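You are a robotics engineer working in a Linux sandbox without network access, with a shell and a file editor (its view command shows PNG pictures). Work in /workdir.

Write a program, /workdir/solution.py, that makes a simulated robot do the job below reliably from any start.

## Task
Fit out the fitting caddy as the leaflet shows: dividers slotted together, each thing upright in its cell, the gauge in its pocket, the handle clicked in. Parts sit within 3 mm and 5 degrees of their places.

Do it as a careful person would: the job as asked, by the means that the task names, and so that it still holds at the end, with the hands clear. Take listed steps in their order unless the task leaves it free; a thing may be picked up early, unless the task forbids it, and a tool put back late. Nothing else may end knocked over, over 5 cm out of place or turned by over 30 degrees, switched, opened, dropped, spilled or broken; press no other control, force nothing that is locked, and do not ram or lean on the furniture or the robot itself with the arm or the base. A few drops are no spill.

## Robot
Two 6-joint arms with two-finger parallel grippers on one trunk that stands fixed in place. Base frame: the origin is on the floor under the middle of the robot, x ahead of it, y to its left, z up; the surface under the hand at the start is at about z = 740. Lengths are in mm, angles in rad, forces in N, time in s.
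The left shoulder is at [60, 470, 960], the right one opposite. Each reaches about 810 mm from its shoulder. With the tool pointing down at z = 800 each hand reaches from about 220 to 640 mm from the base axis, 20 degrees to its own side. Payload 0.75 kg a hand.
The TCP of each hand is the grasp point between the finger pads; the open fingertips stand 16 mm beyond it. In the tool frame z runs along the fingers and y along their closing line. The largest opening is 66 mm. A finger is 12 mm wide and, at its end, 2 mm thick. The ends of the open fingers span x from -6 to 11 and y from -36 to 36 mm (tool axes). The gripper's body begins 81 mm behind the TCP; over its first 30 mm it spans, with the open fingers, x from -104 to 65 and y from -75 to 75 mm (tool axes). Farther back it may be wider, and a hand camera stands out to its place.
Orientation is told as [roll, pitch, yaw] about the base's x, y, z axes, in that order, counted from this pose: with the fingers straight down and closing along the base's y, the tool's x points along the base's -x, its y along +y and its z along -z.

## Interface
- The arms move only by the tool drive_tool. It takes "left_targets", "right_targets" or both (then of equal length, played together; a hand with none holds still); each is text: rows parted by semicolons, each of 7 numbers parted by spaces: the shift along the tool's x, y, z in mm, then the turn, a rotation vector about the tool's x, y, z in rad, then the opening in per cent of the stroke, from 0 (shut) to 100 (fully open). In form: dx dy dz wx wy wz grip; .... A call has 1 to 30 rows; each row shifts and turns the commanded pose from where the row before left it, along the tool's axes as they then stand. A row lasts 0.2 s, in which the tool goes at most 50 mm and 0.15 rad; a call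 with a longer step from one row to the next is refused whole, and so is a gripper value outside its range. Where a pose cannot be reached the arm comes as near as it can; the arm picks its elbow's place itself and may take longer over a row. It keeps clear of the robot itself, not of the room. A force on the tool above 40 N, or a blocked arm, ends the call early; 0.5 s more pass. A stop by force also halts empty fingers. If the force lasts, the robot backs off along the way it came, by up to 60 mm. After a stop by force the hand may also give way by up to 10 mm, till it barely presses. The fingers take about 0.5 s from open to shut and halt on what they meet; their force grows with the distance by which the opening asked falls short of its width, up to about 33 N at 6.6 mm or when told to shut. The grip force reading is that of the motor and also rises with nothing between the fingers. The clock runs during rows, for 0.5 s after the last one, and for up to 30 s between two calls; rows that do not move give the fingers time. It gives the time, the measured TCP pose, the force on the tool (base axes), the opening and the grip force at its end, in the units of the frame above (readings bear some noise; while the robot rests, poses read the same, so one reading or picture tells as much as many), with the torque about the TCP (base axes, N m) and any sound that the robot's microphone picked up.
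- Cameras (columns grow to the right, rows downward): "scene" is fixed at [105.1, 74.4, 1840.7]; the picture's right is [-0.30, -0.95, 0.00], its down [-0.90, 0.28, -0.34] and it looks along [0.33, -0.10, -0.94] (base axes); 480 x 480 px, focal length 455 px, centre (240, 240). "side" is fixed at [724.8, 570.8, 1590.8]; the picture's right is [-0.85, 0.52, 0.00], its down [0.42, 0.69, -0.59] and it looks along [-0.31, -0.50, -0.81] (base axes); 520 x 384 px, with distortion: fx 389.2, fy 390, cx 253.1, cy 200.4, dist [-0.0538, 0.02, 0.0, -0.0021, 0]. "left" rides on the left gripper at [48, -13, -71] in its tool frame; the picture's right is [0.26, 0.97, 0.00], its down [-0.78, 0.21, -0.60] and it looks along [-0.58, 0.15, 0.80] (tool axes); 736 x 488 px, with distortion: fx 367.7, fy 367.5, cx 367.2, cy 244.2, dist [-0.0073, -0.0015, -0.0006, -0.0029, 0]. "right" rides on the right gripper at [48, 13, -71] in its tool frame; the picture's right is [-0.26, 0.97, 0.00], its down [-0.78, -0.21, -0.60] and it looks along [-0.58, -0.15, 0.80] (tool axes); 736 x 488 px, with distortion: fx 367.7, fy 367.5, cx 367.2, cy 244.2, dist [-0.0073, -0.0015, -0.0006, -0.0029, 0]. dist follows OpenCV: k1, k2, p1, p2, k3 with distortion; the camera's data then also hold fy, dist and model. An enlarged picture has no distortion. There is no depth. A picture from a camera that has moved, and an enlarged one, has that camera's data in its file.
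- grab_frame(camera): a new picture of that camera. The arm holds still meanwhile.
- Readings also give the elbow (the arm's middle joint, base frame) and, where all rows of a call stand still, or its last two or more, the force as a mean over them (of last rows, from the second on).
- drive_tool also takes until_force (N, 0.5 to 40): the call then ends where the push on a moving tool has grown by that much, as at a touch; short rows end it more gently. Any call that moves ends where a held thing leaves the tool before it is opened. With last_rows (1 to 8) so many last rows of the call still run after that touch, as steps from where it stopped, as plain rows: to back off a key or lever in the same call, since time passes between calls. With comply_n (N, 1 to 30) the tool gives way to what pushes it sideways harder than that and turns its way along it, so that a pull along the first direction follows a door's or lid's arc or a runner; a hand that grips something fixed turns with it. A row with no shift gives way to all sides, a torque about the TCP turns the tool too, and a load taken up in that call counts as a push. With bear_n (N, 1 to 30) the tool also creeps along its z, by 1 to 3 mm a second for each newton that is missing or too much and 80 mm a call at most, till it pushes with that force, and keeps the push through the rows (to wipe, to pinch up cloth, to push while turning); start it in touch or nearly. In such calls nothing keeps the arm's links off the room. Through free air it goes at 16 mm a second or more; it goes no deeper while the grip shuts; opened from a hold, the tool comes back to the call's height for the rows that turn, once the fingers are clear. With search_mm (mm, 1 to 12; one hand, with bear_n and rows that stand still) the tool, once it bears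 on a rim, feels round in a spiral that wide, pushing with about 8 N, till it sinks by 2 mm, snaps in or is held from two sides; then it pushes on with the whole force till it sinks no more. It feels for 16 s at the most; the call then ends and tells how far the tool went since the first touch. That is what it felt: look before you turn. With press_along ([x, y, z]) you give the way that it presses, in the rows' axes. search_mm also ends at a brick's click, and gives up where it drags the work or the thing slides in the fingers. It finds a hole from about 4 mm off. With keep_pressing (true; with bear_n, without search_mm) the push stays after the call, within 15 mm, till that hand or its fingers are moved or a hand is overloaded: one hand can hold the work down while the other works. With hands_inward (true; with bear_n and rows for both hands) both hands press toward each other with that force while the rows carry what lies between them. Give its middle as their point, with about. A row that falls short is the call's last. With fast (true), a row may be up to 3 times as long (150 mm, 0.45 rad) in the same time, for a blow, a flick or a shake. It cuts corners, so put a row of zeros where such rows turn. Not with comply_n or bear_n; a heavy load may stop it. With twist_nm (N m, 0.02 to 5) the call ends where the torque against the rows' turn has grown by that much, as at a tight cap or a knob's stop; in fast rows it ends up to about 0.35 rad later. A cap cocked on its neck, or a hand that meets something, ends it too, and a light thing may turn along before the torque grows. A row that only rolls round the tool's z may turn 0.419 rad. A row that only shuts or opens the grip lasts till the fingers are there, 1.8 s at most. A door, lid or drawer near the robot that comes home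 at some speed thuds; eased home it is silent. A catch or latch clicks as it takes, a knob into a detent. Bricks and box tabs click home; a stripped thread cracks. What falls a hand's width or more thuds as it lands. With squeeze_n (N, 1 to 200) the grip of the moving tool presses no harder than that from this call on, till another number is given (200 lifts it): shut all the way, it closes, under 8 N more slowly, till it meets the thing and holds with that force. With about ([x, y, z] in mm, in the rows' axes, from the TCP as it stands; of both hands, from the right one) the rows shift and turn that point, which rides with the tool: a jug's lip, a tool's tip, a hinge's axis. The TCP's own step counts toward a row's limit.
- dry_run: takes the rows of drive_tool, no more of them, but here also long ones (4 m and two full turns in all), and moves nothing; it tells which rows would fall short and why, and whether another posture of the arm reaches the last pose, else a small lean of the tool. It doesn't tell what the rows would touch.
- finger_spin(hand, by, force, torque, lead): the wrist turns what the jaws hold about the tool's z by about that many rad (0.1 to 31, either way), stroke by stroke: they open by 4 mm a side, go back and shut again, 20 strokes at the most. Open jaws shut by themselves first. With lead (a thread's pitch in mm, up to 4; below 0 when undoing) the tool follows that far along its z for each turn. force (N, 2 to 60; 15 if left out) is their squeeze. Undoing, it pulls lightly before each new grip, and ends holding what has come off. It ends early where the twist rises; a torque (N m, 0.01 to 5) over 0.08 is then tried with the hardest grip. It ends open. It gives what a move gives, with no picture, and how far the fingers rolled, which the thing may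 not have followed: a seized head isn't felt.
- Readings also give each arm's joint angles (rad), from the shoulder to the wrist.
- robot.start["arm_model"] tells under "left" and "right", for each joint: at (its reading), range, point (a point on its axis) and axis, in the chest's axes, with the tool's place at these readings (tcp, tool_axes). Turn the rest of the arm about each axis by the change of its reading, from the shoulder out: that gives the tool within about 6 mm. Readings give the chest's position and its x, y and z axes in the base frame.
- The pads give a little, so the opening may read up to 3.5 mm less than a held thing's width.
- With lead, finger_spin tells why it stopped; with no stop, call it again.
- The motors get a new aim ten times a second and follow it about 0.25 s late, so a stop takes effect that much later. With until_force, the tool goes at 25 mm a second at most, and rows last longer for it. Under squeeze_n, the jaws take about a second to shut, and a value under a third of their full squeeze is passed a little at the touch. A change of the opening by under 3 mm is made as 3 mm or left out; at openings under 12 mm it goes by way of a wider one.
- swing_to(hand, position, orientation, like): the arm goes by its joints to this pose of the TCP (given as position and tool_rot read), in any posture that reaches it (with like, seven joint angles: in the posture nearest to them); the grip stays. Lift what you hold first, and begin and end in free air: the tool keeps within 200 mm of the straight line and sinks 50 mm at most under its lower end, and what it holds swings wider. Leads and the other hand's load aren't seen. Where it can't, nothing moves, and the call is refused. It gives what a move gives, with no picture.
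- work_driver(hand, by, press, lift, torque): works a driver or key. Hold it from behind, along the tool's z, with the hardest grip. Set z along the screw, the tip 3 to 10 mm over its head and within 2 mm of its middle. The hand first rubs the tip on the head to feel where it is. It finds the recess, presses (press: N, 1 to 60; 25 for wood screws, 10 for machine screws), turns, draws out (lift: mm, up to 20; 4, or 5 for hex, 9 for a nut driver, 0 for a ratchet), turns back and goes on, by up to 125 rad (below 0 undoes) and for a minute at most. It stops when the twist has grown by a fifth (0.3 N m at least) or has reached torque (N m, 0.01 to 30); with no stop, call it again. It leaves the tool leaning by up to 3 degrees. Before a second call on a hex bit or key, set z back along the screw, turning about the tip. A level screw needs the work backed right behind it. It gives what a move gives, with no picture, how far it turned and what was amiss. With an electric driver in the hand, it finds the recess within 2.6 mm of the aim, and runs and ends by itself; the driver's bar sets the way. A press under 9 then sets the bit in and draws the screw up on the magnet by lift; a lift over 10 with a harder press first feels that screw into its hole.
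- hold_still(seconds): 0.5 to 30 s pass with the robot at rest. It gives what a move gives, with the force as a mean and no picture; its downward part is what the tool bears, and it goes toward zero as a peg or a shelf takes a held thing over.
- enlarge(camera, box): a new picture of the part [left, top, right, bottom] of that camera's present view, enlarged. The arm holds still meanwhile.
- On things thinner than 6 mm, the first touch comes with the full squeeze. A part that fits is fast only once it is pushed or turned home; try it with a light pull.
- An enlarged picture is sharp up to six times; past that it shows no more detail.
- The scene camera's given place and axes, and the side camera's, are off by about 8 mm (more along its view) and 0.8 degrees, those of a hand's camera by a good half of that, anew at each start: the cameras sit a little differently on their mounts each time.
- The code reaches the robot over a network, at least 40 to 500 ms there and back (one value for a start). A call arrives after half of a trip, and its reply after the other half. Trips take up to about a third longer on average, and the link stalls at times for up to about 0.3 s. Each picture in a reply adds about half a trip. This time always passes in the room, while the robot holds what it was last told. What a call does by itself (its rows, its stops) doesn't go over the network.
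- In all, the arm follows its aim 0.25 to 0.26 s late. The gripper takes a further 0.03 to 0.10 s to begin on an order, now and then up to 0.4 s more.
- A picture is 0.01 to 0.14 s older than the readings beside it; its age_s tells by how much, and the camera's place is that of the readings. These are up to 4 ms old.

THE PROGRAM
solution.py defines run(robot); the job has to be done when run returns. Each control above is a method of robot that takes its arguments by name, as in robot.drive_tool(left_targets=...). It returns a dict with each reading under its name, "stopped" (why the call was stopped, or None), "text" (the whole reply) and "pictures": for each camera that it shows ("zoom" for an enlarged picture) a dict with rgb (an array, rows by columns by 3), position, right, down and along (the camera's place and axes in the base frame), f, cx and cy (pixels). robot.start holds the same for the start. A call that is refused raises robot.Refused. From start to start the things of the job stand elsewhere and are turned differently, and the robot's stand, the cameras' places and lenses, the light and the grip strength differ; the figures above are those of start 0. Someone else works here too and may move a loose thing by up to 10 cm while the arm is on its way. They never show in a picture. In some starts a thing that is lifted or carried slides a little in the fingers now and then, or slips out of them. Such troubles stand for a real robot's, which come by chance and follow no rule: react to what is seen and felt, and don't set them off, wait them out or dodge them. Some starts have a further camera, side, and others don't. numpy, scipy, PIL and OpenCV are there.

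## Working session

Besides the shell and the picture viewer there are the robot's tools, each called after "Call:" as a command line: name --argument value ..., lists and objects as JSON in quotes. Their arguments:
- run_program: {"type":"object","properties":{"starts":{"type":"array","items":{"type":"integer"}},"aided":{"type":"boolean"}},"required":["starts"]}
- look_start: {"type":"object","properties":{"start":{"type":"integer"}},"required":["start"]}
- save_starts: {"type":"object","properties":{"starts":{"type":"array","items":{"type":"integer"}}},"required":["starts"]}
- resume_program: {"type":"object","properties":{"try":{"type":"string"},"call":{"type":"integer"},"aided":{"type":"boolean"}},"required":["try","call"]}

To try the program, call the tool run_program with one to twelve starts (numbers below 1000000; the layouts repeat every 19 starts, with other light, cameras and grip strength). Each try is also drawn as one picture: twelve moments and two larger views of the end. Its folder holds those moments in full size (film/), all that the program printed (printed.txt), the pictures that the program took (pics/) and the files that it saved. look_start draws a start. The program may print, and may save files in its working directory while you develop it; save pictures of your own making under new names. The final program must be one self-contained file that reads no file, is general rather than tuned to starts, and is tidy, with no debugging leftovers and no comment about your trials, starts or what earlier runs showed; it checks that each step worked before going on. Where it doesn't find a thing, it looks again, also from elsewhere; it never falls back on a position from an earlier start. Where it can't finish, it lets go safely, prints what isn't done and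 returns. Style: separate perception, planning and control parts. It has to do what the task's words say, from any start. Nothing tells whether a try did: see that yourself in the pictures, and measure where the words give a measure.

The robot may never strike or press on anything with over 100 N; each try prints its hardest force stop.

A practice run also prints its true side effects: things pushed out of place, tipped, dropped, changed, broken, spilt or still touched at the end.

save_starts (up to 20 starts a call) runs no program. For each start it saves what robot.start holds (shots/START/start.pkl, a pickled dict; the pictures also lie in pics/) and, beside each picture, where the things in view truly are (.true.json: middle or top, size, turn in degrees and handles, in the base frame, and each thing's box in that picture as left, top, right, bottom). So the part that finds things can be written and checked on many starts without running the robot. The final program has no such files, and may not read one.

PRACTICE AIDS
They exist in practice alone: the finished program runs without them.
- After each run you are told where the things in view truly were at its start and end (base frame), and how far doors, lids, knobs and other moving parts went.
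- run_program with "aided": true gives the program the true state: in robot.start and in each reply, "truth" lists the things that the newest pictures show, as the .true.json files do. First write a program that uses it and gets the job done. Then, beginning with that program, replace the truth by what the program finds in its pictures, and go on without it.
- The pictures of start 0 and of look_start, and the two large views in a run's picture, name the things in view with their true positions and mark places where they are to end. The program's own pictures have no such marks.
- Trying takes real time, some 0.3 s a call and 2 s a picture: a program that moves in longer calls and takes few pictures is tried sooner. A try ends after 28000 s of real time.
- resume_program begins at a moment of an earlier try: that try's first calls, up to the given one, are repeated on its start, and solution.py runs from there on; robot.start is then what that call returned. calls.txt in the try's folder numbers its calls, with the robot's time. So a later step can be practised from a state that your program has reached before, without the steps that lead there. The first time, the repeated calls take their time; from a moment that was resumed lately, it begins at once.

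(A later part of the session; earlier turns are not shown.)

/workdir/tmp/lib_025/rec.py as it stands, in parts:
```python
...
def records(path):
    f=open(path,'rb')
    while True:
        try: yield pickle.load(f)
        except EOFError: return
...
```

Call:
run_program --starts '[39,41]'

```text
start 39: the program ran to its end; ended at 2186 s after 1291 calls; force stops 0; side effects: none; picture: runs/027_start39/film.png
truly, at the start (base frame, mm): fitting caddy middle [402.0, 47.0, 758.0], turned -92.0 degrees; long divider middle [555.0, 300.0, 760.0], turned -87.0 degrees; long divider middle [681.0, 307.0, 760.0], turned -87.0 degrees; short divider middle [513.0, 298.0, 760.0], turned -87.0 degrees; short divider middle [597.0, 302.0, 760.0], turned -87.0 degrees; short divider middle [639.0, 305.0, 760.0], turned -87.0 degrees; hem gauge middle [471.0, 296.0, 762.0], turned -87.0 degrees; thread reel middle [535.0, -151.0, 767.0], turned 120.0 degrees; thread reel middle [505.0, -234.0, 767.0], turned -74.0 degrees; thread reel middle [553.0, -448.0, 767.0], turned 138.0 degrees; thread reel middle [343.0, -261.0, 767.0], turned 129.0 degrees; thread reel middle [440.0, -166.0, 767.0], turned 27.0 degrees; thread reel middle [618.0, -327.0, 767.0], turned -140.0 degrees; needle case middle [540.0, -74.0, 768.0], turned -117.0 degrees; button pot middle [348.0, -326.0, 764.0], turned 166.0 degrees; pincushion middle [455.0, -354.0, 765.0], turned 44.0 degrees
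truly, at the end (base frame, mm): fitting caddy middle [402.0, 47.0, 758.0], turned -92.0 degrees; long divider middle [380.0, 48.0, 760.0], turned -92.0 degrees; long divider middle [432.0, 46.0, 760.0], turned -92.0 degrees; short divider middle [409.0, 99.0, 760.0], turned -2.0 degrees; short divider middle [406.0, 47.0, 760.0], turned -2.0 degrees; short divider middle [404.0, -5.0, 760.0], turned -2.0 degrees; hem gauge middle [420.0, 292.0, 762.0], turned -86.0 degrees; thread reel middle [462.0, 123.0, 773.0], turned -152.0 degrees; thread reel middle [460.0, 72.0, 773.0], turned -17.0 degrees; thread reel middle [458.0, 20.0, 773.0], turned -179.0 degrees; thread reel middle [456.0, -32.0, 773.0], turned 143.0 degrees; thread reel middle [411.0, 125.0, 773.0], turned -177.0 degrees; thread reel middle [407.0, 73.0, 773.0], turned -96.0 degrees; needle case middle [406.0, 20.0, 775.0], turned -123.0 degrees; button pot middle [405.0, -32.0, 770.0], turned -180.0 degrees; pincushion middle [493.0, -298.0, 765.0], turned 38.0 degrees
orkdir/lib/job.py", line 406, in assemble
    self.fit(kit.steps)
    ~~~~~~~~^^^^^^^^^^^
  File "/workdir/lib/job.py", line 367, in fit
    self.insist(lambda: self.advance(part), lambda: self.in_place(part))
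    ~~~~~~~~~~~^^^^^^^^^^^^^^^^^^^^^^^^^^^^^^^^^^^^^^^^^^^^^^^^^^^^^^^^^
  File "/workdir/lib/dbg.py", line 53, in insist
    n=s.robot.n;r=super().insist(*a)
                  ~~~~~~~~~~~~~~^^^^
  File "/workdir/lib/job.py", line 248, in insist
    step()
    ~~~~^^
  File "/workdir/lib/job.py", line 367, in <lambda>
    self.insist(lambda: self.advance(part), lambda: self.in_place(part))
                        ~~~~~~~~~~~~^^^^^^
  File "/workdir/lib/job.py", line 359, in advance
    if not self.eyes.glance():
           ~~~~~~~~~~~~~~~~^^
  File "/workdir/lib/eyes.py", line 76, in glance
    view = self.view('scene', np.vstack([corners(part, 15) for part in things]))
  File "/workdir/lib/eyes.py", line 30, in view
    view = View(self.link.picture(camera, box), lens.parent)
                ~~~~~~~~~~~~~~~~~^^^^^^^^^^^^^
  File "/workdir/lib/dbg.py", line 15, in picture
    if time.time()-s.t0>s.LIMIT: raise rec.End('watchdog')
                                 ^^^^^^^^^^^^^^^^^^^^^^^^^
rec.End: watchdog

UNDONE ['pincushion', 'gauge'] calls 1291 t 2184 real 2401 cpu 251

start 41: the program ran to its end; ended at 1769 s after 920 calls; force stops 0; side effects: none; picture: runs/027_start41/film.png
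truly, at the start (base frame, mm): fitting caddy middle [447.0, 79.0, 758.0], turned -81.0 degrees; long divider middle [485.0, 361.0, 760.0], turned -81.0 degrees; long divider middle [609.0, 381.0, 760.0], turned -81.0 degrees; short divider middle [443.0, 354.0, 760.0], turned -81.0 degrees; short divider middle [526.0, 368.0, 760.0], turned -81.0 degrees; short divider middle [568.0, 374.0, 760.0], turned -81.0 degrees; hem gauge middle [402.0, 347.0, 762.0], turned -81.0 degrees; thread reel middle [574.0, -387.0, 767.0], turned -103.0 degrees; thread reel middle [606.0, -149.0, 767.0], turned -94.0 degrees; thread reel middle [373.0, -390.0, 767.0], turned 123.0 degrees; thread reel middle [310.0, -135.0, 767.0], turned -103.0 degrees; thread reel middle [593.0, -250.0, 767.0], turned 156.0 degrees; thread reel middle [314.0, -200.0, 767.0], turned 118.0 degrees; needle case middle [523.0, -240.0, 768.0], turned -152.0 degrees; button pot middle [405.0, -465.0, 764.0], turned 86.0 degrees; pincushion middle [398.0, -150.0, 765.0], turned -2.0 degrees
truly, at the end (base frame, mm): fitting caddy middle [447.0, 79.0, 758.0], turned -81.0 degrees; long divider middle [426.0, 75.0, 760.0], turned -81.0 degrees; long divider middle [477.0, 84.0, 760.0], turned -81.0 degrees; short divider middle [444.0, 131.0, 760.0], turned 9.0 degrees; short divider middle [452.0, 79.0, 760.0], turned 9.0 degrees; short divider middle [459.0, 29.0, 760.0], turned 9.0 degrees; hem gauge middle [360.0, 64.0, 778.0], turned -81.0 degrees; thread reel middle [491.0, 164.0, 773.0], turned -64.0 degrees; thread reel middle [498.0, 113.0, 773.0], turned -69.0 degrees; thread reel middle [507.0, 62.0, 773.0], turned -93.0 degrees; thread reel middle [514.0, 10.0, 773.0], turned -93.0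 degrees; thread reel middle [439.0, 156.0, 773.0], turned -179.0 degrees; thread reel middle [447.0, 107.0, 773.0], turned -128.0 degrees; needle case middle [455.0, 54.0, 775.0], turned -128.0 degrees; button pot middle [464.0, 2.0, 770.0], turned -175.0 degrees; pincushion middle [389.0, 147.0, 771.0], turned 37.0 degrees
 #174 c918  caddy 0.51
   long divider 1   0.45  147 [-0.  -0.   0.1  0.4 -0.  -0.1] 
   long divider 2   0.39   20 [-0.   0.2 -0.1  0.3  0.1  0.1] 
   short divider 1  0.42   68 [ 0.2 -0.1  0.6  0.  -0.2 -0.1] 
   short divider 2  0.49   48 [ 0.2 -0.5  0.5 -0.4 -0.2  0. ] 
   short divider 3  0.40   40 [-0.6  0.3  0.4 -0.5 -0.   0. ] 
   black reel       0.61  153 [ 0.2 -0.1  0.   0.   0.   0. ] 
   blue reel        0.61  148 [-0.  -0.1  0.   0.   0.   0. ] 
   grey reel        0.49  147 [ 0.2 -0.4  0.   0.   0.  -0. ] 
   white reel       0.36  157 [ 0.1 -0.7  0.   0.   0.  -0. ] 
   red reel         0.57  170 [ 0.  -0.1  0.   0.   0.  -0. ] 
   purple reel      0.50  157 [ 1.5  0.7  0.   0.   0.  -0. ] 
   needle case      0.31   58 [-0.5 -0.6  0.   0.   0.  -0. ] 
   button pot       0.37  127 [-1.  -0.5  0.   0.   0.  -0. ] 
   pincushion       0.42  117 [ 1. -1.  0.  0.  0. -0.] 
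   yellow pot       0.36   83 [ 0.4  1.4  0.   0.   0.  -0. ] 
   chalk box        0.36   64 [ 0.1 -0.3  0.   0.   0.   0.1] 
   pin pot          0.37  160 [ 1.  -0.2  0.   0.   0.  -0. ] 
   gauge            0.51   99 [ 0.6 -0.3 -0.5 -0.6  0.   0.2] 
   handle           0.54  236 [ 0.  -0.1 -0.2 -0.1  0.1  0. ] 
  saved at call 918
  saved at call 920
UNDONE [] calls 920 t 1769 real 2052 cpu 216
```

```bash
cd /workdir; grep -v '^$' runs/027_start39/printed.txt | grep -v '^  #' | cut -c1-200 | head -150
```

```text
  saved at call 15
long divider 1 left direct cost 1.1 lean 0 x 15 cpu 14 t 4
  saved at call 52
SLIDE RACK -65.0
long divider 2 left direct cost 2.2 lean 12 x -15 cpu 22 t 110
  saved at call 103
short divider 1 left direct cost 0.7 lean 0 x 0 cpu 28 t 177
  saved at call 145
short divider 2 left direct cost 0.8 lean 0 x 0 cpu 35 t 256
  saved at call 194
short divider 3 left direct cost 1.6 lean 12 x 0 cpu 42 t 359
  saved at call 241
black reel right direct cost 4.4 lean 41 x 0 cpu 50 t 458
  saved at call 273
blue reel right direct cost 1.9 lean 28 x 0 cpu 56 t 518
  saved at call 303
grey reel right direct cost 0.9 lean 21 x 0 cpu 62 t 566
  saved at call 334
white reel right direct cost 0.5 lean 12 x 0 cpu 68 t 619
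  saved at call 365
red reel right direct cost 2.9 lean 35 x 0 cpu 74 t 671
   STOP 376 stopped in row 7 (right hand): the held thing left the tool; the commanded pose is now the measured one
Trying again: the right arm was stopped: stopped in row 7 (right hand): the held thing left the tool; the commanded pose is now the measured one.
REVIEW c378
   found red reel [ 449. -171.  740.] tilt 0 moved ?
red reel right direct cost 3.0 lean 35 x 0 cpu 86 t 710
  saved at call 424
purple reel right direct cost 0.9 lean 21 x 0 cpu 92 t 779
  saved at call 457
needle case right direct cost 0.7 lean 12 x 0 cpu 97 t 838
Trying again: the fingers did not shut on the needle case.
REVIEW c471
   found needle case [538. -61. 740.] tilt 0 moved 5
needle case right direct cost 0.6 lean 12 x 0 cpu 99 t 876
Trying again: the fingers did not shut on the needle case.
REVIEW c501
needle case right direct cost 0.6 lean 12 x 0 cpu 102 t 930
  saved at call 541
button pot right direct cost 0.6 lean 0 x 0 cpu 112 t 984
  saved at call 570
pincushion right direct cost 4.7 lean 28 x 0 cpu 118 t 1030
Trying again: the fingers did not shut on the pincushion.
REVIEW c582
   found pincushion [ 463. -342.  740.] tilt 0 moved 5
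pincushion right direct cost 4.8 lean 28 x 0 cpu 121 t 1066
Trying again: the fingers did not shut on the pincushion.
REVIEW c605
   found pincushion [ 466. -340.  740.] tilt 0 moved 4
pincushion right direct cost 4.7 lean 28 x 0 cpu 123 t 1100
Trying again: the fingers did not shut on the pincushion.
REVIEW c628
pincushion right direct cost 4.7 lean 28 x 0 cpu 126 t 1136
Trying again: the fingers did not shut on the pincushion.
REVIEW c650
   found pincushion [ 473. -333.  740.] tilt 0 moved 5
pincushion right direct cost 4.7 lean 28 x 0 cpu 129 t 1169
Trying again: the fingers did not shut on the pincushion.
REVIEW c672
   found pincushion [ 475. -330.  740.] tilt 0 moved 4
pincushion right direct cost 4.7 lean 28 x 0 cpu 131 t 1201
Trying again: the fingers did not shut on the pincushion.
REVIEW c693
pincushion right direct cost 4.7 lean 28 x 0 cpu 134 t 1231
Trying again: the fingers did not shut on the pincushion.
  saved at call 712
REVIEW c714
yellow pot right direct cost 1.7 lean 21 x 0 cpu 136 t 1261
   STOP 735 stopped in row 3 (right hand): the held thing left the tool; the commanded pose is now the measured one
Trying again: the right arm was stopped: stopped in row 3 (right hand): the held thing left the tool; the commanded pose is now the measured one.
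REVIEW c737
   found yellow pot [ 610. -218.  740.] tilt 0 moved 14
yellow pot right direct cost 1.7 lean 21 x 0 cpu 147 t 1294
  saved at call 797
chalk box right direct cost 0.9 lean 0 x 0 cpu 158 t 1394
  saved at call 829
pin pot right direct cost 1.0 lean 0 x 0 cpu 168 t 1458
  saved at call 865
INSPECT #146 c872  caddy 0.49
   long divider 1   0.46  114 [ 0.2  0.2 -0.3  0.7 -0.   0. ] 
   long divider 2   0.47  115 [-0.   0.2 -0.3  0.2  0.1  0. ] 
   short divider 1  0.45   81 [ 0.3 -0.3 -0.1  0.1  0.1 -0. ] 
   short divider 2  0.45   73 [-0.3 -0.4  0.  -0.1  0.   0.2] 
   short divider 3  0.41   58 [-0.4 -0.5  0.  -0.2  0.   0.1] 
   black reel       0.63  195 [ 0.8 -0.3  0.   0.   0.   0. ] 
   blue reel        0.55  199 [1.5 0.4 0.  0.  0.  0. ] 
   grey reel        0.53  200 [ 1.1 -0.2  0.   0.   0.   0. ] 
   white reel       0.42  209 [ 0.8 -0.1  0.   0.   0.   0. ] 
   red reel         0.60  218 [ 1.  -0.9  0.   0.   0.   0. ] 
   purple reel      0.54  223 [-0.3  0.6  0.   0.   0.   0. ] 
   needle case      0.36   86 [-0.6 -1.   0.   0.   0.  -0. ] 
   button pot       0.41  196 [-0.  -1.7  0.   0.   0.  -0. ] 
   yellow pot       0.36   98 [-0.  -1.2  0.   0.   0.  -0. ] 
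   chalk box        0.29   77 [ 0.6 -0.8  0.   0.   0.  -0.2] 
   pin pot          0.45  207 [ 0.7 -0.2  0.   0.   0.   0. ] 
  saved at call 872
pincushion right direct cost 4.8 lean 28 x 0 cpu 180 t 1543
Trying again: the fingers did not shut on the pincushion.
REVIEW c882
   found pincushion [ 480. -320.  740.] tilt 0 moved 5
pincushion right direct cost 4.7 lean 28 x 0 cpu 183 t 1577
Trying again: the fingers did not shut on the pincushion.
REVIEW c904
   found pincushion [ 482. -316.  740.] tilt 0 moved 5
pincushion right direct cost 4.7 lean 28 x 0 cpu 186 t 1606
Trying again: the fingers did not shut on the pincushion.
REVIEW c925
   found pincushion [ 485. -312.  740.] tilt 0 moved 6
pincushion right direct cost 4.7 lean 28 x 0 cpu 188 t 1636
Trying again: the fingers did not shut on the pincushion.
REVIEW c946
   found pincushion [ 487. -307.  740.] tilt 0 moved 5
pincushion right direct cost 4.7 lean 28 x 0 cpu 191 t 1665
Trying again: the fingers did not shut on the pincushion.
REVIEW c967
   found pincushion [ 490. -303.  740.] tilt 0 moved 6
pincushion right direct cost 4.7 lean 28 x 0 cpu 194 t 1694
Trying again: the fingers did not shut on the pincushion.
REVIEW c989
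   found pincushion [ 492. -298.  740.] tilt 0 moved 6
pincushion right direct cost 4.7 lean 28 x 0 cpu 197 t 1726
Trying again: the fingers did not shut on the pincushion.
  saved at call 1009
REVIEW c1011
   found pincushion [ 495. -293.  740.] tilt 0 moved 6
  saved at call 1022
SLIDE RACK 60.54758471588624
Trying again: the gauge is not where it should be.
REVIEW c1031
SLIDE RACK 60.54758471588624
Trying again: the gauge is not where it should be.
REVIEW c1046
SLIDE RACK 60.54758471588624
Trying again: the gauge is not where it should be.
  saved at call 1059
REVIEW c1060
gauge left direct cost 1.2 lean 0 x 0 cpu 209 t 1827
Trying again: the gauge is not where it should be.
REVIEW c1075
gauge left direct cost 1.2 lean 0 x 0 cpu 212 t 1846
Trying again: the gauge is not where it should be.
REVIEW c1090
gauge left direct cost 1.2 lean 0 x 0 cpu 216 t 1866
Trying again: the gauge is not where it should be.
REVIEW c1105
gauge left direct cost 1.2 lean 0 x 0 cpu 219 t 1886
Trying again: the gauge is not where it should be.
REVIEW c1120
gauge left direct cost 1.2 lean 0 x 0 cpu 222 t 1905
Trying again: the gauge is not where it should be.
REVIEW c1135
```

View /workdir/runs/027_start41/film.png

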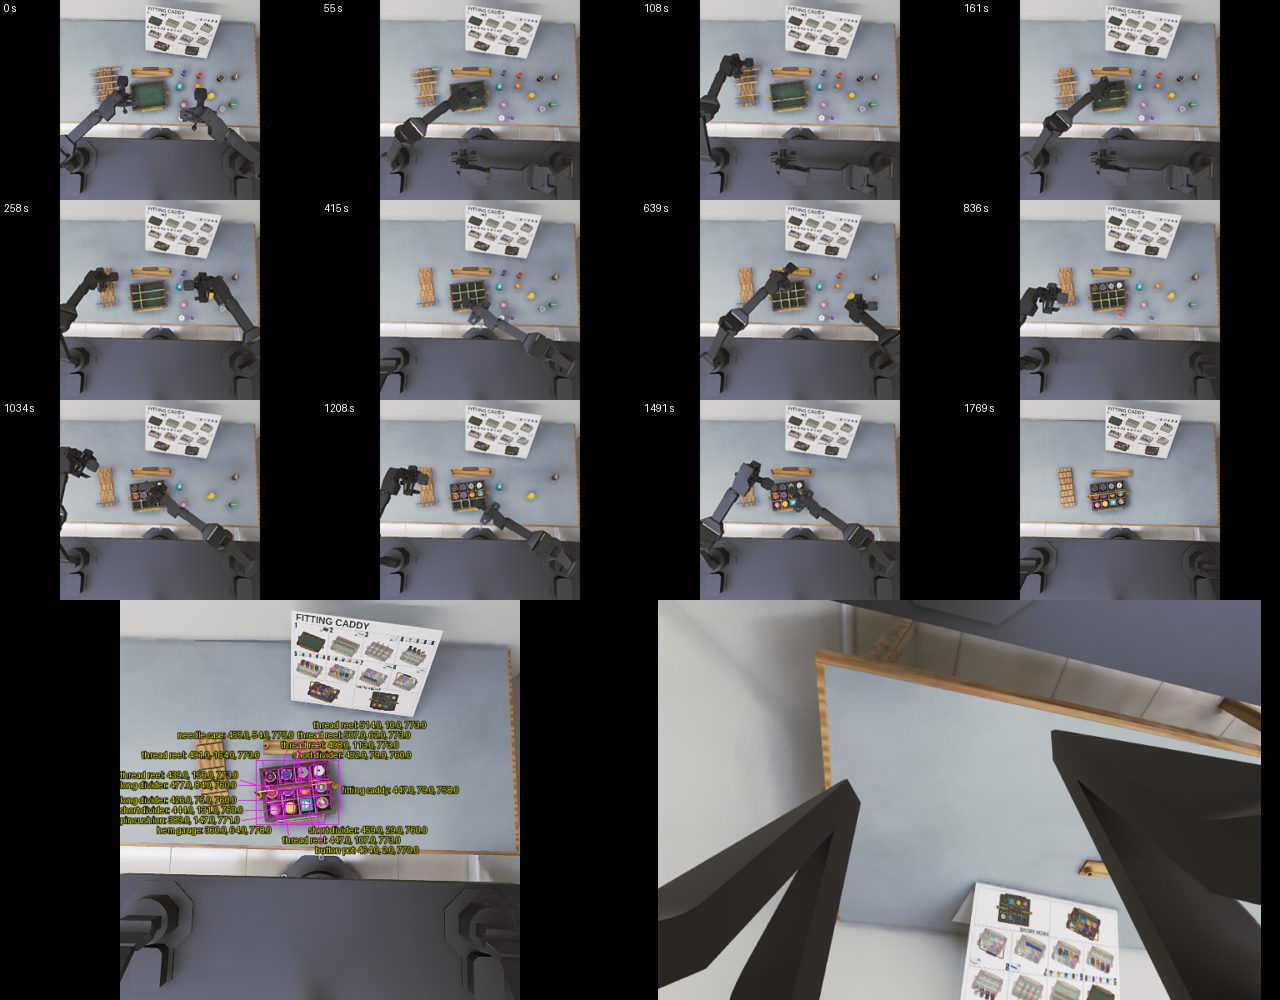

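```bash
cd /workdir; grep -v '^$' runs/027_start41/printed.txt | grep -v '^  #' | grep -v '^   [a-z]* [a-z]*.* \[.*\] $' | grep -v saved | cut -c1-160; grep -n -A5 'needle case right\|pincushion right' runs/027_start39/printed.txt | head -48 | cut -c1-160;  grep -A3 'SLIDE RACK' runs/027_start39/printed.txt | cut -c1-160; cat tmp/sd.py
```

```text
long divider 1 left direct cost 1.1 lean 0 x -15 cpu 13 t 4
long divider 2 left direct cost 1.2 lean 0 x -15 cpu 19 t 95
short divider 1 left direct cost 0.7 lean 0 x 0 cpu 23 t 166
short divider 2 left direct cost 0.8 lean 0 x 0 cpu 28 t 242
short divider 3 left direct cost 2.2 lean 12 x 0 cpu 34 t 307
black reel right HANDOVER cost 3.4 lean 0 x 0 cpu 44 t 381
black reel left direct cost 0.3 lean 0 x 0 cpu 48 t 438
blue reel right HANDOVER cost 4.6 lean 21 x 0 cpu 58 t 506
blue reel left direct cost 0.3 lean 0 x 0 cpu 63 t 562
grey reel right direct cost 4.6 lean 41 x 0 cpu 69 t 618
white reel left direct cost 1.7 lean 28 x 0 cpu 76 t 705
red reel right HANDOVER cost 3.7 lean 12 x 0 cpu 85 t 771
red reel left direct cost 0.3 lean 0 x 0 cpu 91 t 827
purple reel right direct cost 4.4 lean 41 x 0 cpu 97 t 892
needle case right direct cost 1.8 lean 28 x 0 cpu 103 t 967
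needle case left direct cost 0.4 lean 12 x 0 cpu 114 t 1034
button pot right direct cost 1.7 lean 21 x 0 cpu 124 t 1105
pincushion right HANDOVER cost 4.5 lean 0 x 0 cpu 132 t 1173
pincushion left direct cost 1.3 lean 12 x 0 cpu 138 t 1216
yellow pot right direct cost 3.3 lean 28 x 0 cpu 153 t 1308
chalk box right direct cost 3.0 lean 21 x 0 cpu 162 t 1377
pin pot right direct cost 1.3 lean 12 x 0 cpu 174 t 1443
INSPECT #153 c815  caddy 0.52
gauge left direct cost 1.0 lean 0 x 0 cpu 184 t 1539
handle left direct cost 2.3 lean 32 x 0 cpu 199 t 1614
   press -6.0 force [ 4.3 -4.9 12.6] moved [-0.2  0.1 -0.4  0.1  0.  -0. ] gap 10.8 None
   press -11.0 force [-9.3  9.4 14.6] moved [-1.6  0.4 -2.1  0.3  0.3  0. ] gap 10.8 snap
   press 0.0 force [-9.4  9.3 -4.5] moved [-1.2 -0.3 -0.4  0.1  0.2  0. ] gap 10.8 None
INSPECT #174 c918  caddy 0.51
UNDONE [] calls 920 t 1769 real 2052 cpu 216
119:needle case right direct cost 0.7 lean 12 x 0 cpu 97 t 838
120-  #90 c462 appro63 sup 0.60 all 0.61 [-13.4  -0.7 -46.4   0.4  -0.   -0. ]
121-  #91 c468 appro70 sup 0.58 all 0.62 [-0.2  0.6  0.1 -0.1  0.   0.3]
122-Trying again: the fingers did not shut on the needle case.
123-REVIEW c471
124-   found needle case [538. -61. 740.] tilt 0 moved 5
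125:needle case right direct cost 0.6 lean 12 x 0 cpu 99 t 876
126-  #92 c485 appro63 sup 0.64 all 0.59 [-13.   -1.2 -45.   -0.3  -0.3   0.4]
127-  #93 c492 appro70 sup 0.60 all 0.61 [-1.6 -1.3 -2.1  0.2 -0.2 -0.3]
128-  #94 c496 appro70 sup 0.60 all 0.60 [-1.3 -1.1 -2.5  0.2 -0.1 -0.3]
129-  #95 c498 appro70 sup 0.61 all 0.61 [-0.2 -1.1 -1.1  0.2  0.  -0.3]
130-Trying again: the fingers did not shut on the needle case.
--
132:needle case right direct cost 0.6 lean 12 x 0 cpu 102 t 930
133-  #96 c515 appro63 sup 0.62 all 0.62 [-10.8   0.9 -45.3  -0.1  -0.1  -0. ]
134-  #97 c519 appro70 sup 0.60 all 0.60 [ 0.6 -1.1  0.7  0.1  0.  -0.1]
135-  #98 c527 set_d135 sup 0.47/0.49 all 0.54/0.57 gap 31.4 sl [-1.5  4.7 -2.9  2.  -0.4 -0.2] [-1.6  1.1 62.7 -2.3  0.   0. ]
136-  #99 c533 set_d140 sup 0.30/0.35 all 0.55/0.56 gap 31.4 sl [-1.9  4.7 -2.7  2.1 -0.4 -0.2] [ 1.1 -2.2  6.8 -0.2  0.   0. ]
137-  #100 c537 set_d145 sup 0.33/0.35 all 0.54/0.56 gap 31.4 sl [-1.9  4.6 -2.8  2.3 -0.2 -0.2] [ 0.2 -1.   0.5 -0.3  0.1  0. ]
--
148:pincushion right direct cost 4.7 lean 28 x 0 cpu 118 t 1030
149-  #108 c575 appro63 sup 0.65 all 0.76 [-23.2   2.6 -41.1  -0.1  -0.1  -0. ]
150-  #109 c579 appro70 sup 0.67 all 0.67 [-1.4  0.8 -1.  -0.2  0.1  0.2]
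151-Trying again: the fingers did not shut on the pincushion.
152-REVIEW c582
153-   found pincushion [ 463. -342.  740.] tilt 0 moved 5
154:pincushion right direct cost 4.8 lean 28 x 0 cpu 121 t 1066
155-  #110 c598 appro63 sup 0.65 all 0.74 [-20.9  -0.2 -39.8   0.   -0.   -0.6]
156-  #111 c602 appro70 sup 0.67 all 0.69 [-0.6 -0.4 -0.3  0.   0.  -0.5]
157-Trying again: the fingers did not shut on the pincushion.
158-REVIEW c605
159-   found pincushion [ 466. -340.  740.] tilt 0 moved 4
160:pincushion right direct cost 4.7 lean 28 x 0 cpu 123 t 1100
161-  #112 c620 appro63 sup 0.67 all 0.76 [-22.6  -0.2 -40.6  -0.1  -0.3  -0.2]
162-  #113 c625 appro70 sup 0.68 all 0.65 [-0.9 -0.7  0.7  0.2 -0.  -0. ]
163-Trying again: the fingers did not shut on the pincushion.
164-REVIEW c628
165:pincushion right direct cost 4.7 lean 28 x 0 cpu 126 t 1136
166-  #114 c643 appro63 sup 0.66 all 0.76 [-21.9  -0.6 -40.    0.1  -0.4  -0.4]
167-  #115 c647 appro70 sup 0.68 all 0.65 [-1.   0.1  0.2  0.1 -0.1 -0. ]
168-Trying again: the fingers did not shut on the pincushion.
169-REVIEW c650
170-   found pincushion [ 473. -333.  740.] tilt 0 moved 5
171:pincushion right direct cost 4.7 lean 28 x 0 cpu 129 t 1169
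172-  #116 c665 appro63 sup 0.63 all 0.75 [-21.    0.6 -40.9  -0.1  -0.1  -0.2]
173-  #117 c669 appro70 sup 0.69 all 0.65 [-1.9 -0.1 -0.7  0.2 -0.1 -0.2]
174-Trying again: the fingers did not shut on the pincushion.
175-REVIEW c672
SLIDE RACK -65.0
  #10 c57 appro63 sup 0.43 all 0.49 [  1.2  -1.1 -45.8  -0.1   0.   -0.6]
  #11 c61 appro70 sup 0.52 all 0.54 [ 0.9 -0.  -0.6 -0.2  0.3 -0.3]
  #12 c66 slide112 sup 0.44 all 0.45
--
SLIDE RACK 60.54758471588624
  #161 c1025 appro63 sup 0.54 all 0.61 [  1.  -14.8 -47.2  -8.6  -0.5  -0.7]
  #162 c1030 appro70 sup 0.03 all 0.44 [ 0.4 -1.1 -1.3 -0.1 -0.1 -0.3]
Trying again: the gauge is not where it should be.
--
SLIDE RACK 60.54758471588624
  #163 c1045 appro63 sup 0.02 all 0.40 [ -0.8  -6.7 -48.9  -0.9  -0.4   0.1]
Trying again: the gauge is not where it should be.
REVIEW c1046
SLIDE RACK 60.54758471588624
  #164 c1059 appro63 sup 0.02 all 0.48 [ -1.2  -6.2 -50.   -0.9  -0.4   0.1]
Trying again: the gauge is not where it should be.
  saved at call 1059
import sys,cv2,numpy as np
d=sys.argv[1];ims=[cv2.imread('%s/dbg/%03d.jpg'%(d,k)) for k in eval(sys.argv[2])];w=max(i.shape[1] for i in ims)
ims=[np.pad(i,[[0,0],[0,w-i.shape[1]],[0,0]]) for i in ims]
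s=float(sys.argv[3]) if len(sys.argv)>3 else 1
c=int(sys.argv[4]) if len(sys.argv)>4 else 1
ims+=[0*ims[0]]*(-len(ims)%c)
cv2.imwrite('tmp/a.png',cv2.resize(np.vstack([np.hstack(ims[i:i+c]) for i in range(0,len(ims),c)]),None,fx=s,fy=s,interpolation=cv2.INTER_AREA))
```

```bash
cd /workdir; python tmp/sd.py runs/027_start39 "[91,109,161,162,163,12]" 0.9 2; cat > tmp/gaps.py <<'EOF'
import sys;sys.path[:0]=['/workdir/lib']
import rec
for i,(n,k,r) in enumerate(rec.records(f'/workdir/runs/{sys.argv[1]}/rec.pkl')):
    if n=='drive_tool':
        side='left' if 'left_targets' in k else 'right';rows=k[side+'_targets'].split(';');g=float(rows[-1].split()[-1])
        if g==0 and last.get(side,1)>0: print(i,side,k['squeeze_n'],'from',round(last[side]*.66,1),'gap',r[side+'_finger_gap'],'grip',r[side+'_grip_force'],'dt %.1f'%(r['t']-t),r[side+'_ft_force'],r[side+'_position'])
        last[side]=g
    if n=='start': last={'left':100,'right':100}
    if isinstance(r,dict) and 't' in r: t=r['t']
EOF
python tmp/gaps.py 027_start39 | head -32;  python tmp/gaps.py 027_start41
```

```text
24 left 200 from 36.0 gap 3.3 grip 31.1 dt 2.1 [-0.6, -0.1, 7.5] [559.0, 275.0, 769.6]
62 left 200 from 35.0 gap 1.9 grip 30.6 dt 1.8 [-4.4, 0.9, 4.8] [475.8, 286.8, 771.5]
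75 left 200 from 36.0 gap 3.3 grip 31.4 dt 1.9 [3.6, -0.5, 6.3] [623.4, 312.5, 771.1]
118 left 200 from 36.0 gap 3.3 grip 31.0 dt 1.9 [-3.3, 0.7, 3.3] [462.1, 282.5, 771.1]
166 left 200 from 36.0 gap 3.3 grip 31.1 dt 1.8 [-0.2, 0.2, 7.9] [553.8, 291.9, 768.8]
212 left 200 from 31.5 gap 3.3 grip 30.7 dt 2.0 [-3.7, 1.2, 4.8] [594.8, 296.8, 769.7]
253 right 14 from 52.0 gap 32.6 grip 12.1 dt 2.7 [-4.0, -4.9, 3.8] [524.1, -140.5, 799.3]
283 right 14 from 52.0 gap 32.6 grip 11.3 dt 2.7 [-4.4, -3.9, 4.0] [492.0, -232.2, 802.4]
313 right 14 from 52.0 gap 32.6 grip 11.1 dt 2.8 [1.4, 0.5, 5.0] [544.5, -445.2, 805.9]
344 right 14 from 52.0 gap 32.6 grip 12.3 dt 2.8 [0.4, -0.1, 4.5] [336.7, -260.5, 807.0]
375 right 14 from 52.0 gap 32.6 grip 11.8 dt 2.7 [-0.3, 1.0, 3.7] [427.7, -158.2, 799.1]
400 right 14 from 52.0 gap 32.9 grip 11.9 dt 2.7 [0.1, -1.4, -0.7] [436.6, -170.3, 801.4]
434 right 14 from 52.0 gap 32.6 grip 11.6 dt 2.6 [-7.6, -2.4, 3.4] [609.6, -328.1, 806.0]
469 right 14 from 53.0 gap 0.0 grip 0.1 dt 4.3 [5.9, 5.4, 2.1] [534.3, -73.2, 816.4]
499 right 14 from 53.0 gap 0.0 grip 7.7 dt 4.3 [10.0, 8.7, 4.5] [532.4, -70.9, 816.2]
520 right 14 from 53.0 gap 31.4 grip 12.5 dt 2.9 [-2.4, -2.0, 4.1] [529.5, -70.5, 807.7]
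551 right 14 from 56.0 gap 36.6 grip 15.0 dt 2.9 [0.6, 0.6, 6.7] [343.5, -323.0, 800.1]
580 right 14 from 56.6 gap 27.0 grip 11.8 dt 3.1 [-4.4, -2.7, 3.0] [445.8, -346.4, 790.0]
603 right 14 from 56.6 gap 27.0 grip 11.5 dt 3.2 [-0.4, 1.2, 5.2] [450.3, -341.2, 789.0]
626 right 14 from 56.6 gap 27.0 grip 14.7 dt 3.2 [0.4, 0.7, 1.0] [452.8, -342.3, 789.3]
648 right 14 from 56.6 gap 27.4 grip 14.7 dt 3.1 [-0.7, -0.5, 1.9] [456.2, -338.3, 788.5]
670 right 14 from 56.6 gap 27.0 grip 12.1 dt 3.2 [-3.0, -3.2, 3.8] [458.8, -334.6, 789.5]
691 right 14 from 56.6 gap 27.8 grip 14.3 dt 3.4 [-1.4, -0.2, 4.2] [458.7, -334.0, 788.9]
712 right 14 from 56.6 gap 28.1 grip 11.6 dt 3.2 [-3.7, -2.6, 4.1] [459.7, -331.7, 787.8]
735 right 14 from 55.6 gap 14.4 grip 2.2 dt 3.3 [2.2, 1.4, 1.4] [591.3, -239.6, 800.8]
757 right 14 from 55.6 gap 37.0 grip 11.3 dt 2.6 [-7.1, -3.2, 5.0] [598.9, -231.4, 795.2]
807 right 14 from 55.4 gap 37.4 grip 11.6 dt 2.6 [0.0, -0.5, 4.3] [533.2, -354.7, 800.3]
839 right 14 from 55.2 gap 36.6 grip 11.9 dt 2.9 [0.5, 0.4, 5.1] [320.8, -136.0, 796.6]
880 right 14 from 56.6 gap 27.4 grip 11.4 dt 3.1 [-1.2, 0.2, 4.0] [463.0, -327.9, 789.9]
902 right 14 from 56.6 gap 28.1 grip 12.4 dt 3.1 [0.2, 0.1, 4.2] [463.4, -323.4, 787.9]
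923 right 14 from 56.6 gap 26.6 grip 13.7 dt 3.1 [-2.1, -0.9, 3.5] [465.6, -318.9, 789.3]
944 right 14 from 56.6 gap 27.8 grip 11.7 dt 3.1 [-1.8, -2.1, 3.6] [469.5, -315.1, 788.5]
24 left 200 from 36.0 gap 3.1 grip 29.9 dt 1.8 [-1.5, 2.2, 6.2] [481.8, 372.4, 773.2]
68 left 200 from 36.0 gap 2.8 grip 30.1 dt 1.8 [-11.4, 1.6, -0.1] [605.5, 392.4, 776.3]
108 left 200 from 36.0 gap 3.1 grip 29.5 dt 1.9 [3.9, -0.5, -0.5] [442.0, 349.0, 775.6]
145 left 200 from 36.0 gap 3.1 grip 30.1 dt 1.8 [7.3, -1.5, 5.9] [524.3, 364.3, 773.6]
182 left 200 from 36.0 gap 3.1 grip 30.3 dt 1.9 [-5.8, 0.0, 3.5] [565.7, 371.4, 774.3]
218 right 14 from 52.0 gap 32.9 grip 11.8 dt 2.5 [-3.1, -0.2, 3.2] [577.4, -387.6, 794.1]
252 left 14 from 52.0 gap 32.9 grip 14.5 dt 2.8 [6.4, -11.3, 5.7] [330.3, -2.1, 795.4]
288 right 14 from 52.0 gap 32.5 grip 15.3 dt 3.2 [9.3, 6.1, 0.6] [606.2, -153.1, 790.3]
319 left 14 from 52.0 gap 32.5 grip 14.3 dt 2.8 [-0.7, 2.3, 4.0] [329.8, -5.0, 796.8]
349 right 14 from 52.0 gap 32.5 grip 15.2 dt 2.5 [1.2, 0.7, 4.0] [376.8, -392.6, 800.1]
394 left 14 from 52.0 gap 32.9 grip 14.3 dt 2.8 [1.4, -5.0, 3.8] [309.4, -135.9, 797.8]
426 right 14 from 52.0 gap 32.5 grip 14.6 dt 2.6 [7.0, 2.8, 4.1] [593.3, -252.2, 791.4]
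462 left 14 from 52.0 gap 32.9 grip 11.5 dt 2.8 [1.6, -6.3, -0.3] [332.1, -1.4, 797.3]
494 right 14 from 52.0 gap 32.9 grip 14.3 dt 2.6 [4.1, 9.4, 0.6] [319.6, -205.0, 800.2]
528 right 14 from 53.0 gap 33.6 grip 11.5 dt 2.8 [-2.3, -1.4, 3.6] [525.5, -245.4, 792.0]
568 left 14 from 53.0 gap 32.5 grip 14.1 dt 3.2 [-3.6, 4.5, 0.1] [458.5, 51.1, 806.5]
600 right 14 from 56.0 gap 36.8 grip 11.7 dt 2.6 [4.9, 1.6, 3.6] [408.0, -471.3, 789.1]
634 right 14 from 56.6 gap 35.0 grip 11.4 dt 2.9 [-1.7, -3.3, 3.7] [401.9, -153.5, 780.3]
664 left 14 from 56.6 gap 33.9 grip 14.9 dt 2.8 [3.7, -8.9, 0.4] [330.1, -64.9, 785.6]
709 right 14 from 55.6 gap 37.1 grip 11.3 dt 2.5 [-0.1, 0.1, 2.5] [463.6, -333.2, 784.5]
743 right 14 from 55.4 gap 37.4 grip 11.8 dt 2.5 [-1.4, -0.8, 5.1] [516.2, -125.4, 786.5]
779 right 14 from 55.2 gap 36.8 grip 11.9 dt 2.5 [0.8, -0.3, 5.2] [590.6, -488.0, 783.9]
823 left 200 from 35.0 gap 1.8 grip 30.1 dt 1.8 [-1.3, 0.3, 5.4] [400.3, 343.8, 778.4]
862 left 200 from 46.0 gap 19.9 grip 29.9 dt 2.0 [1.7, 0.2, -0.1] [602.3, 60.3, 853.6]
```

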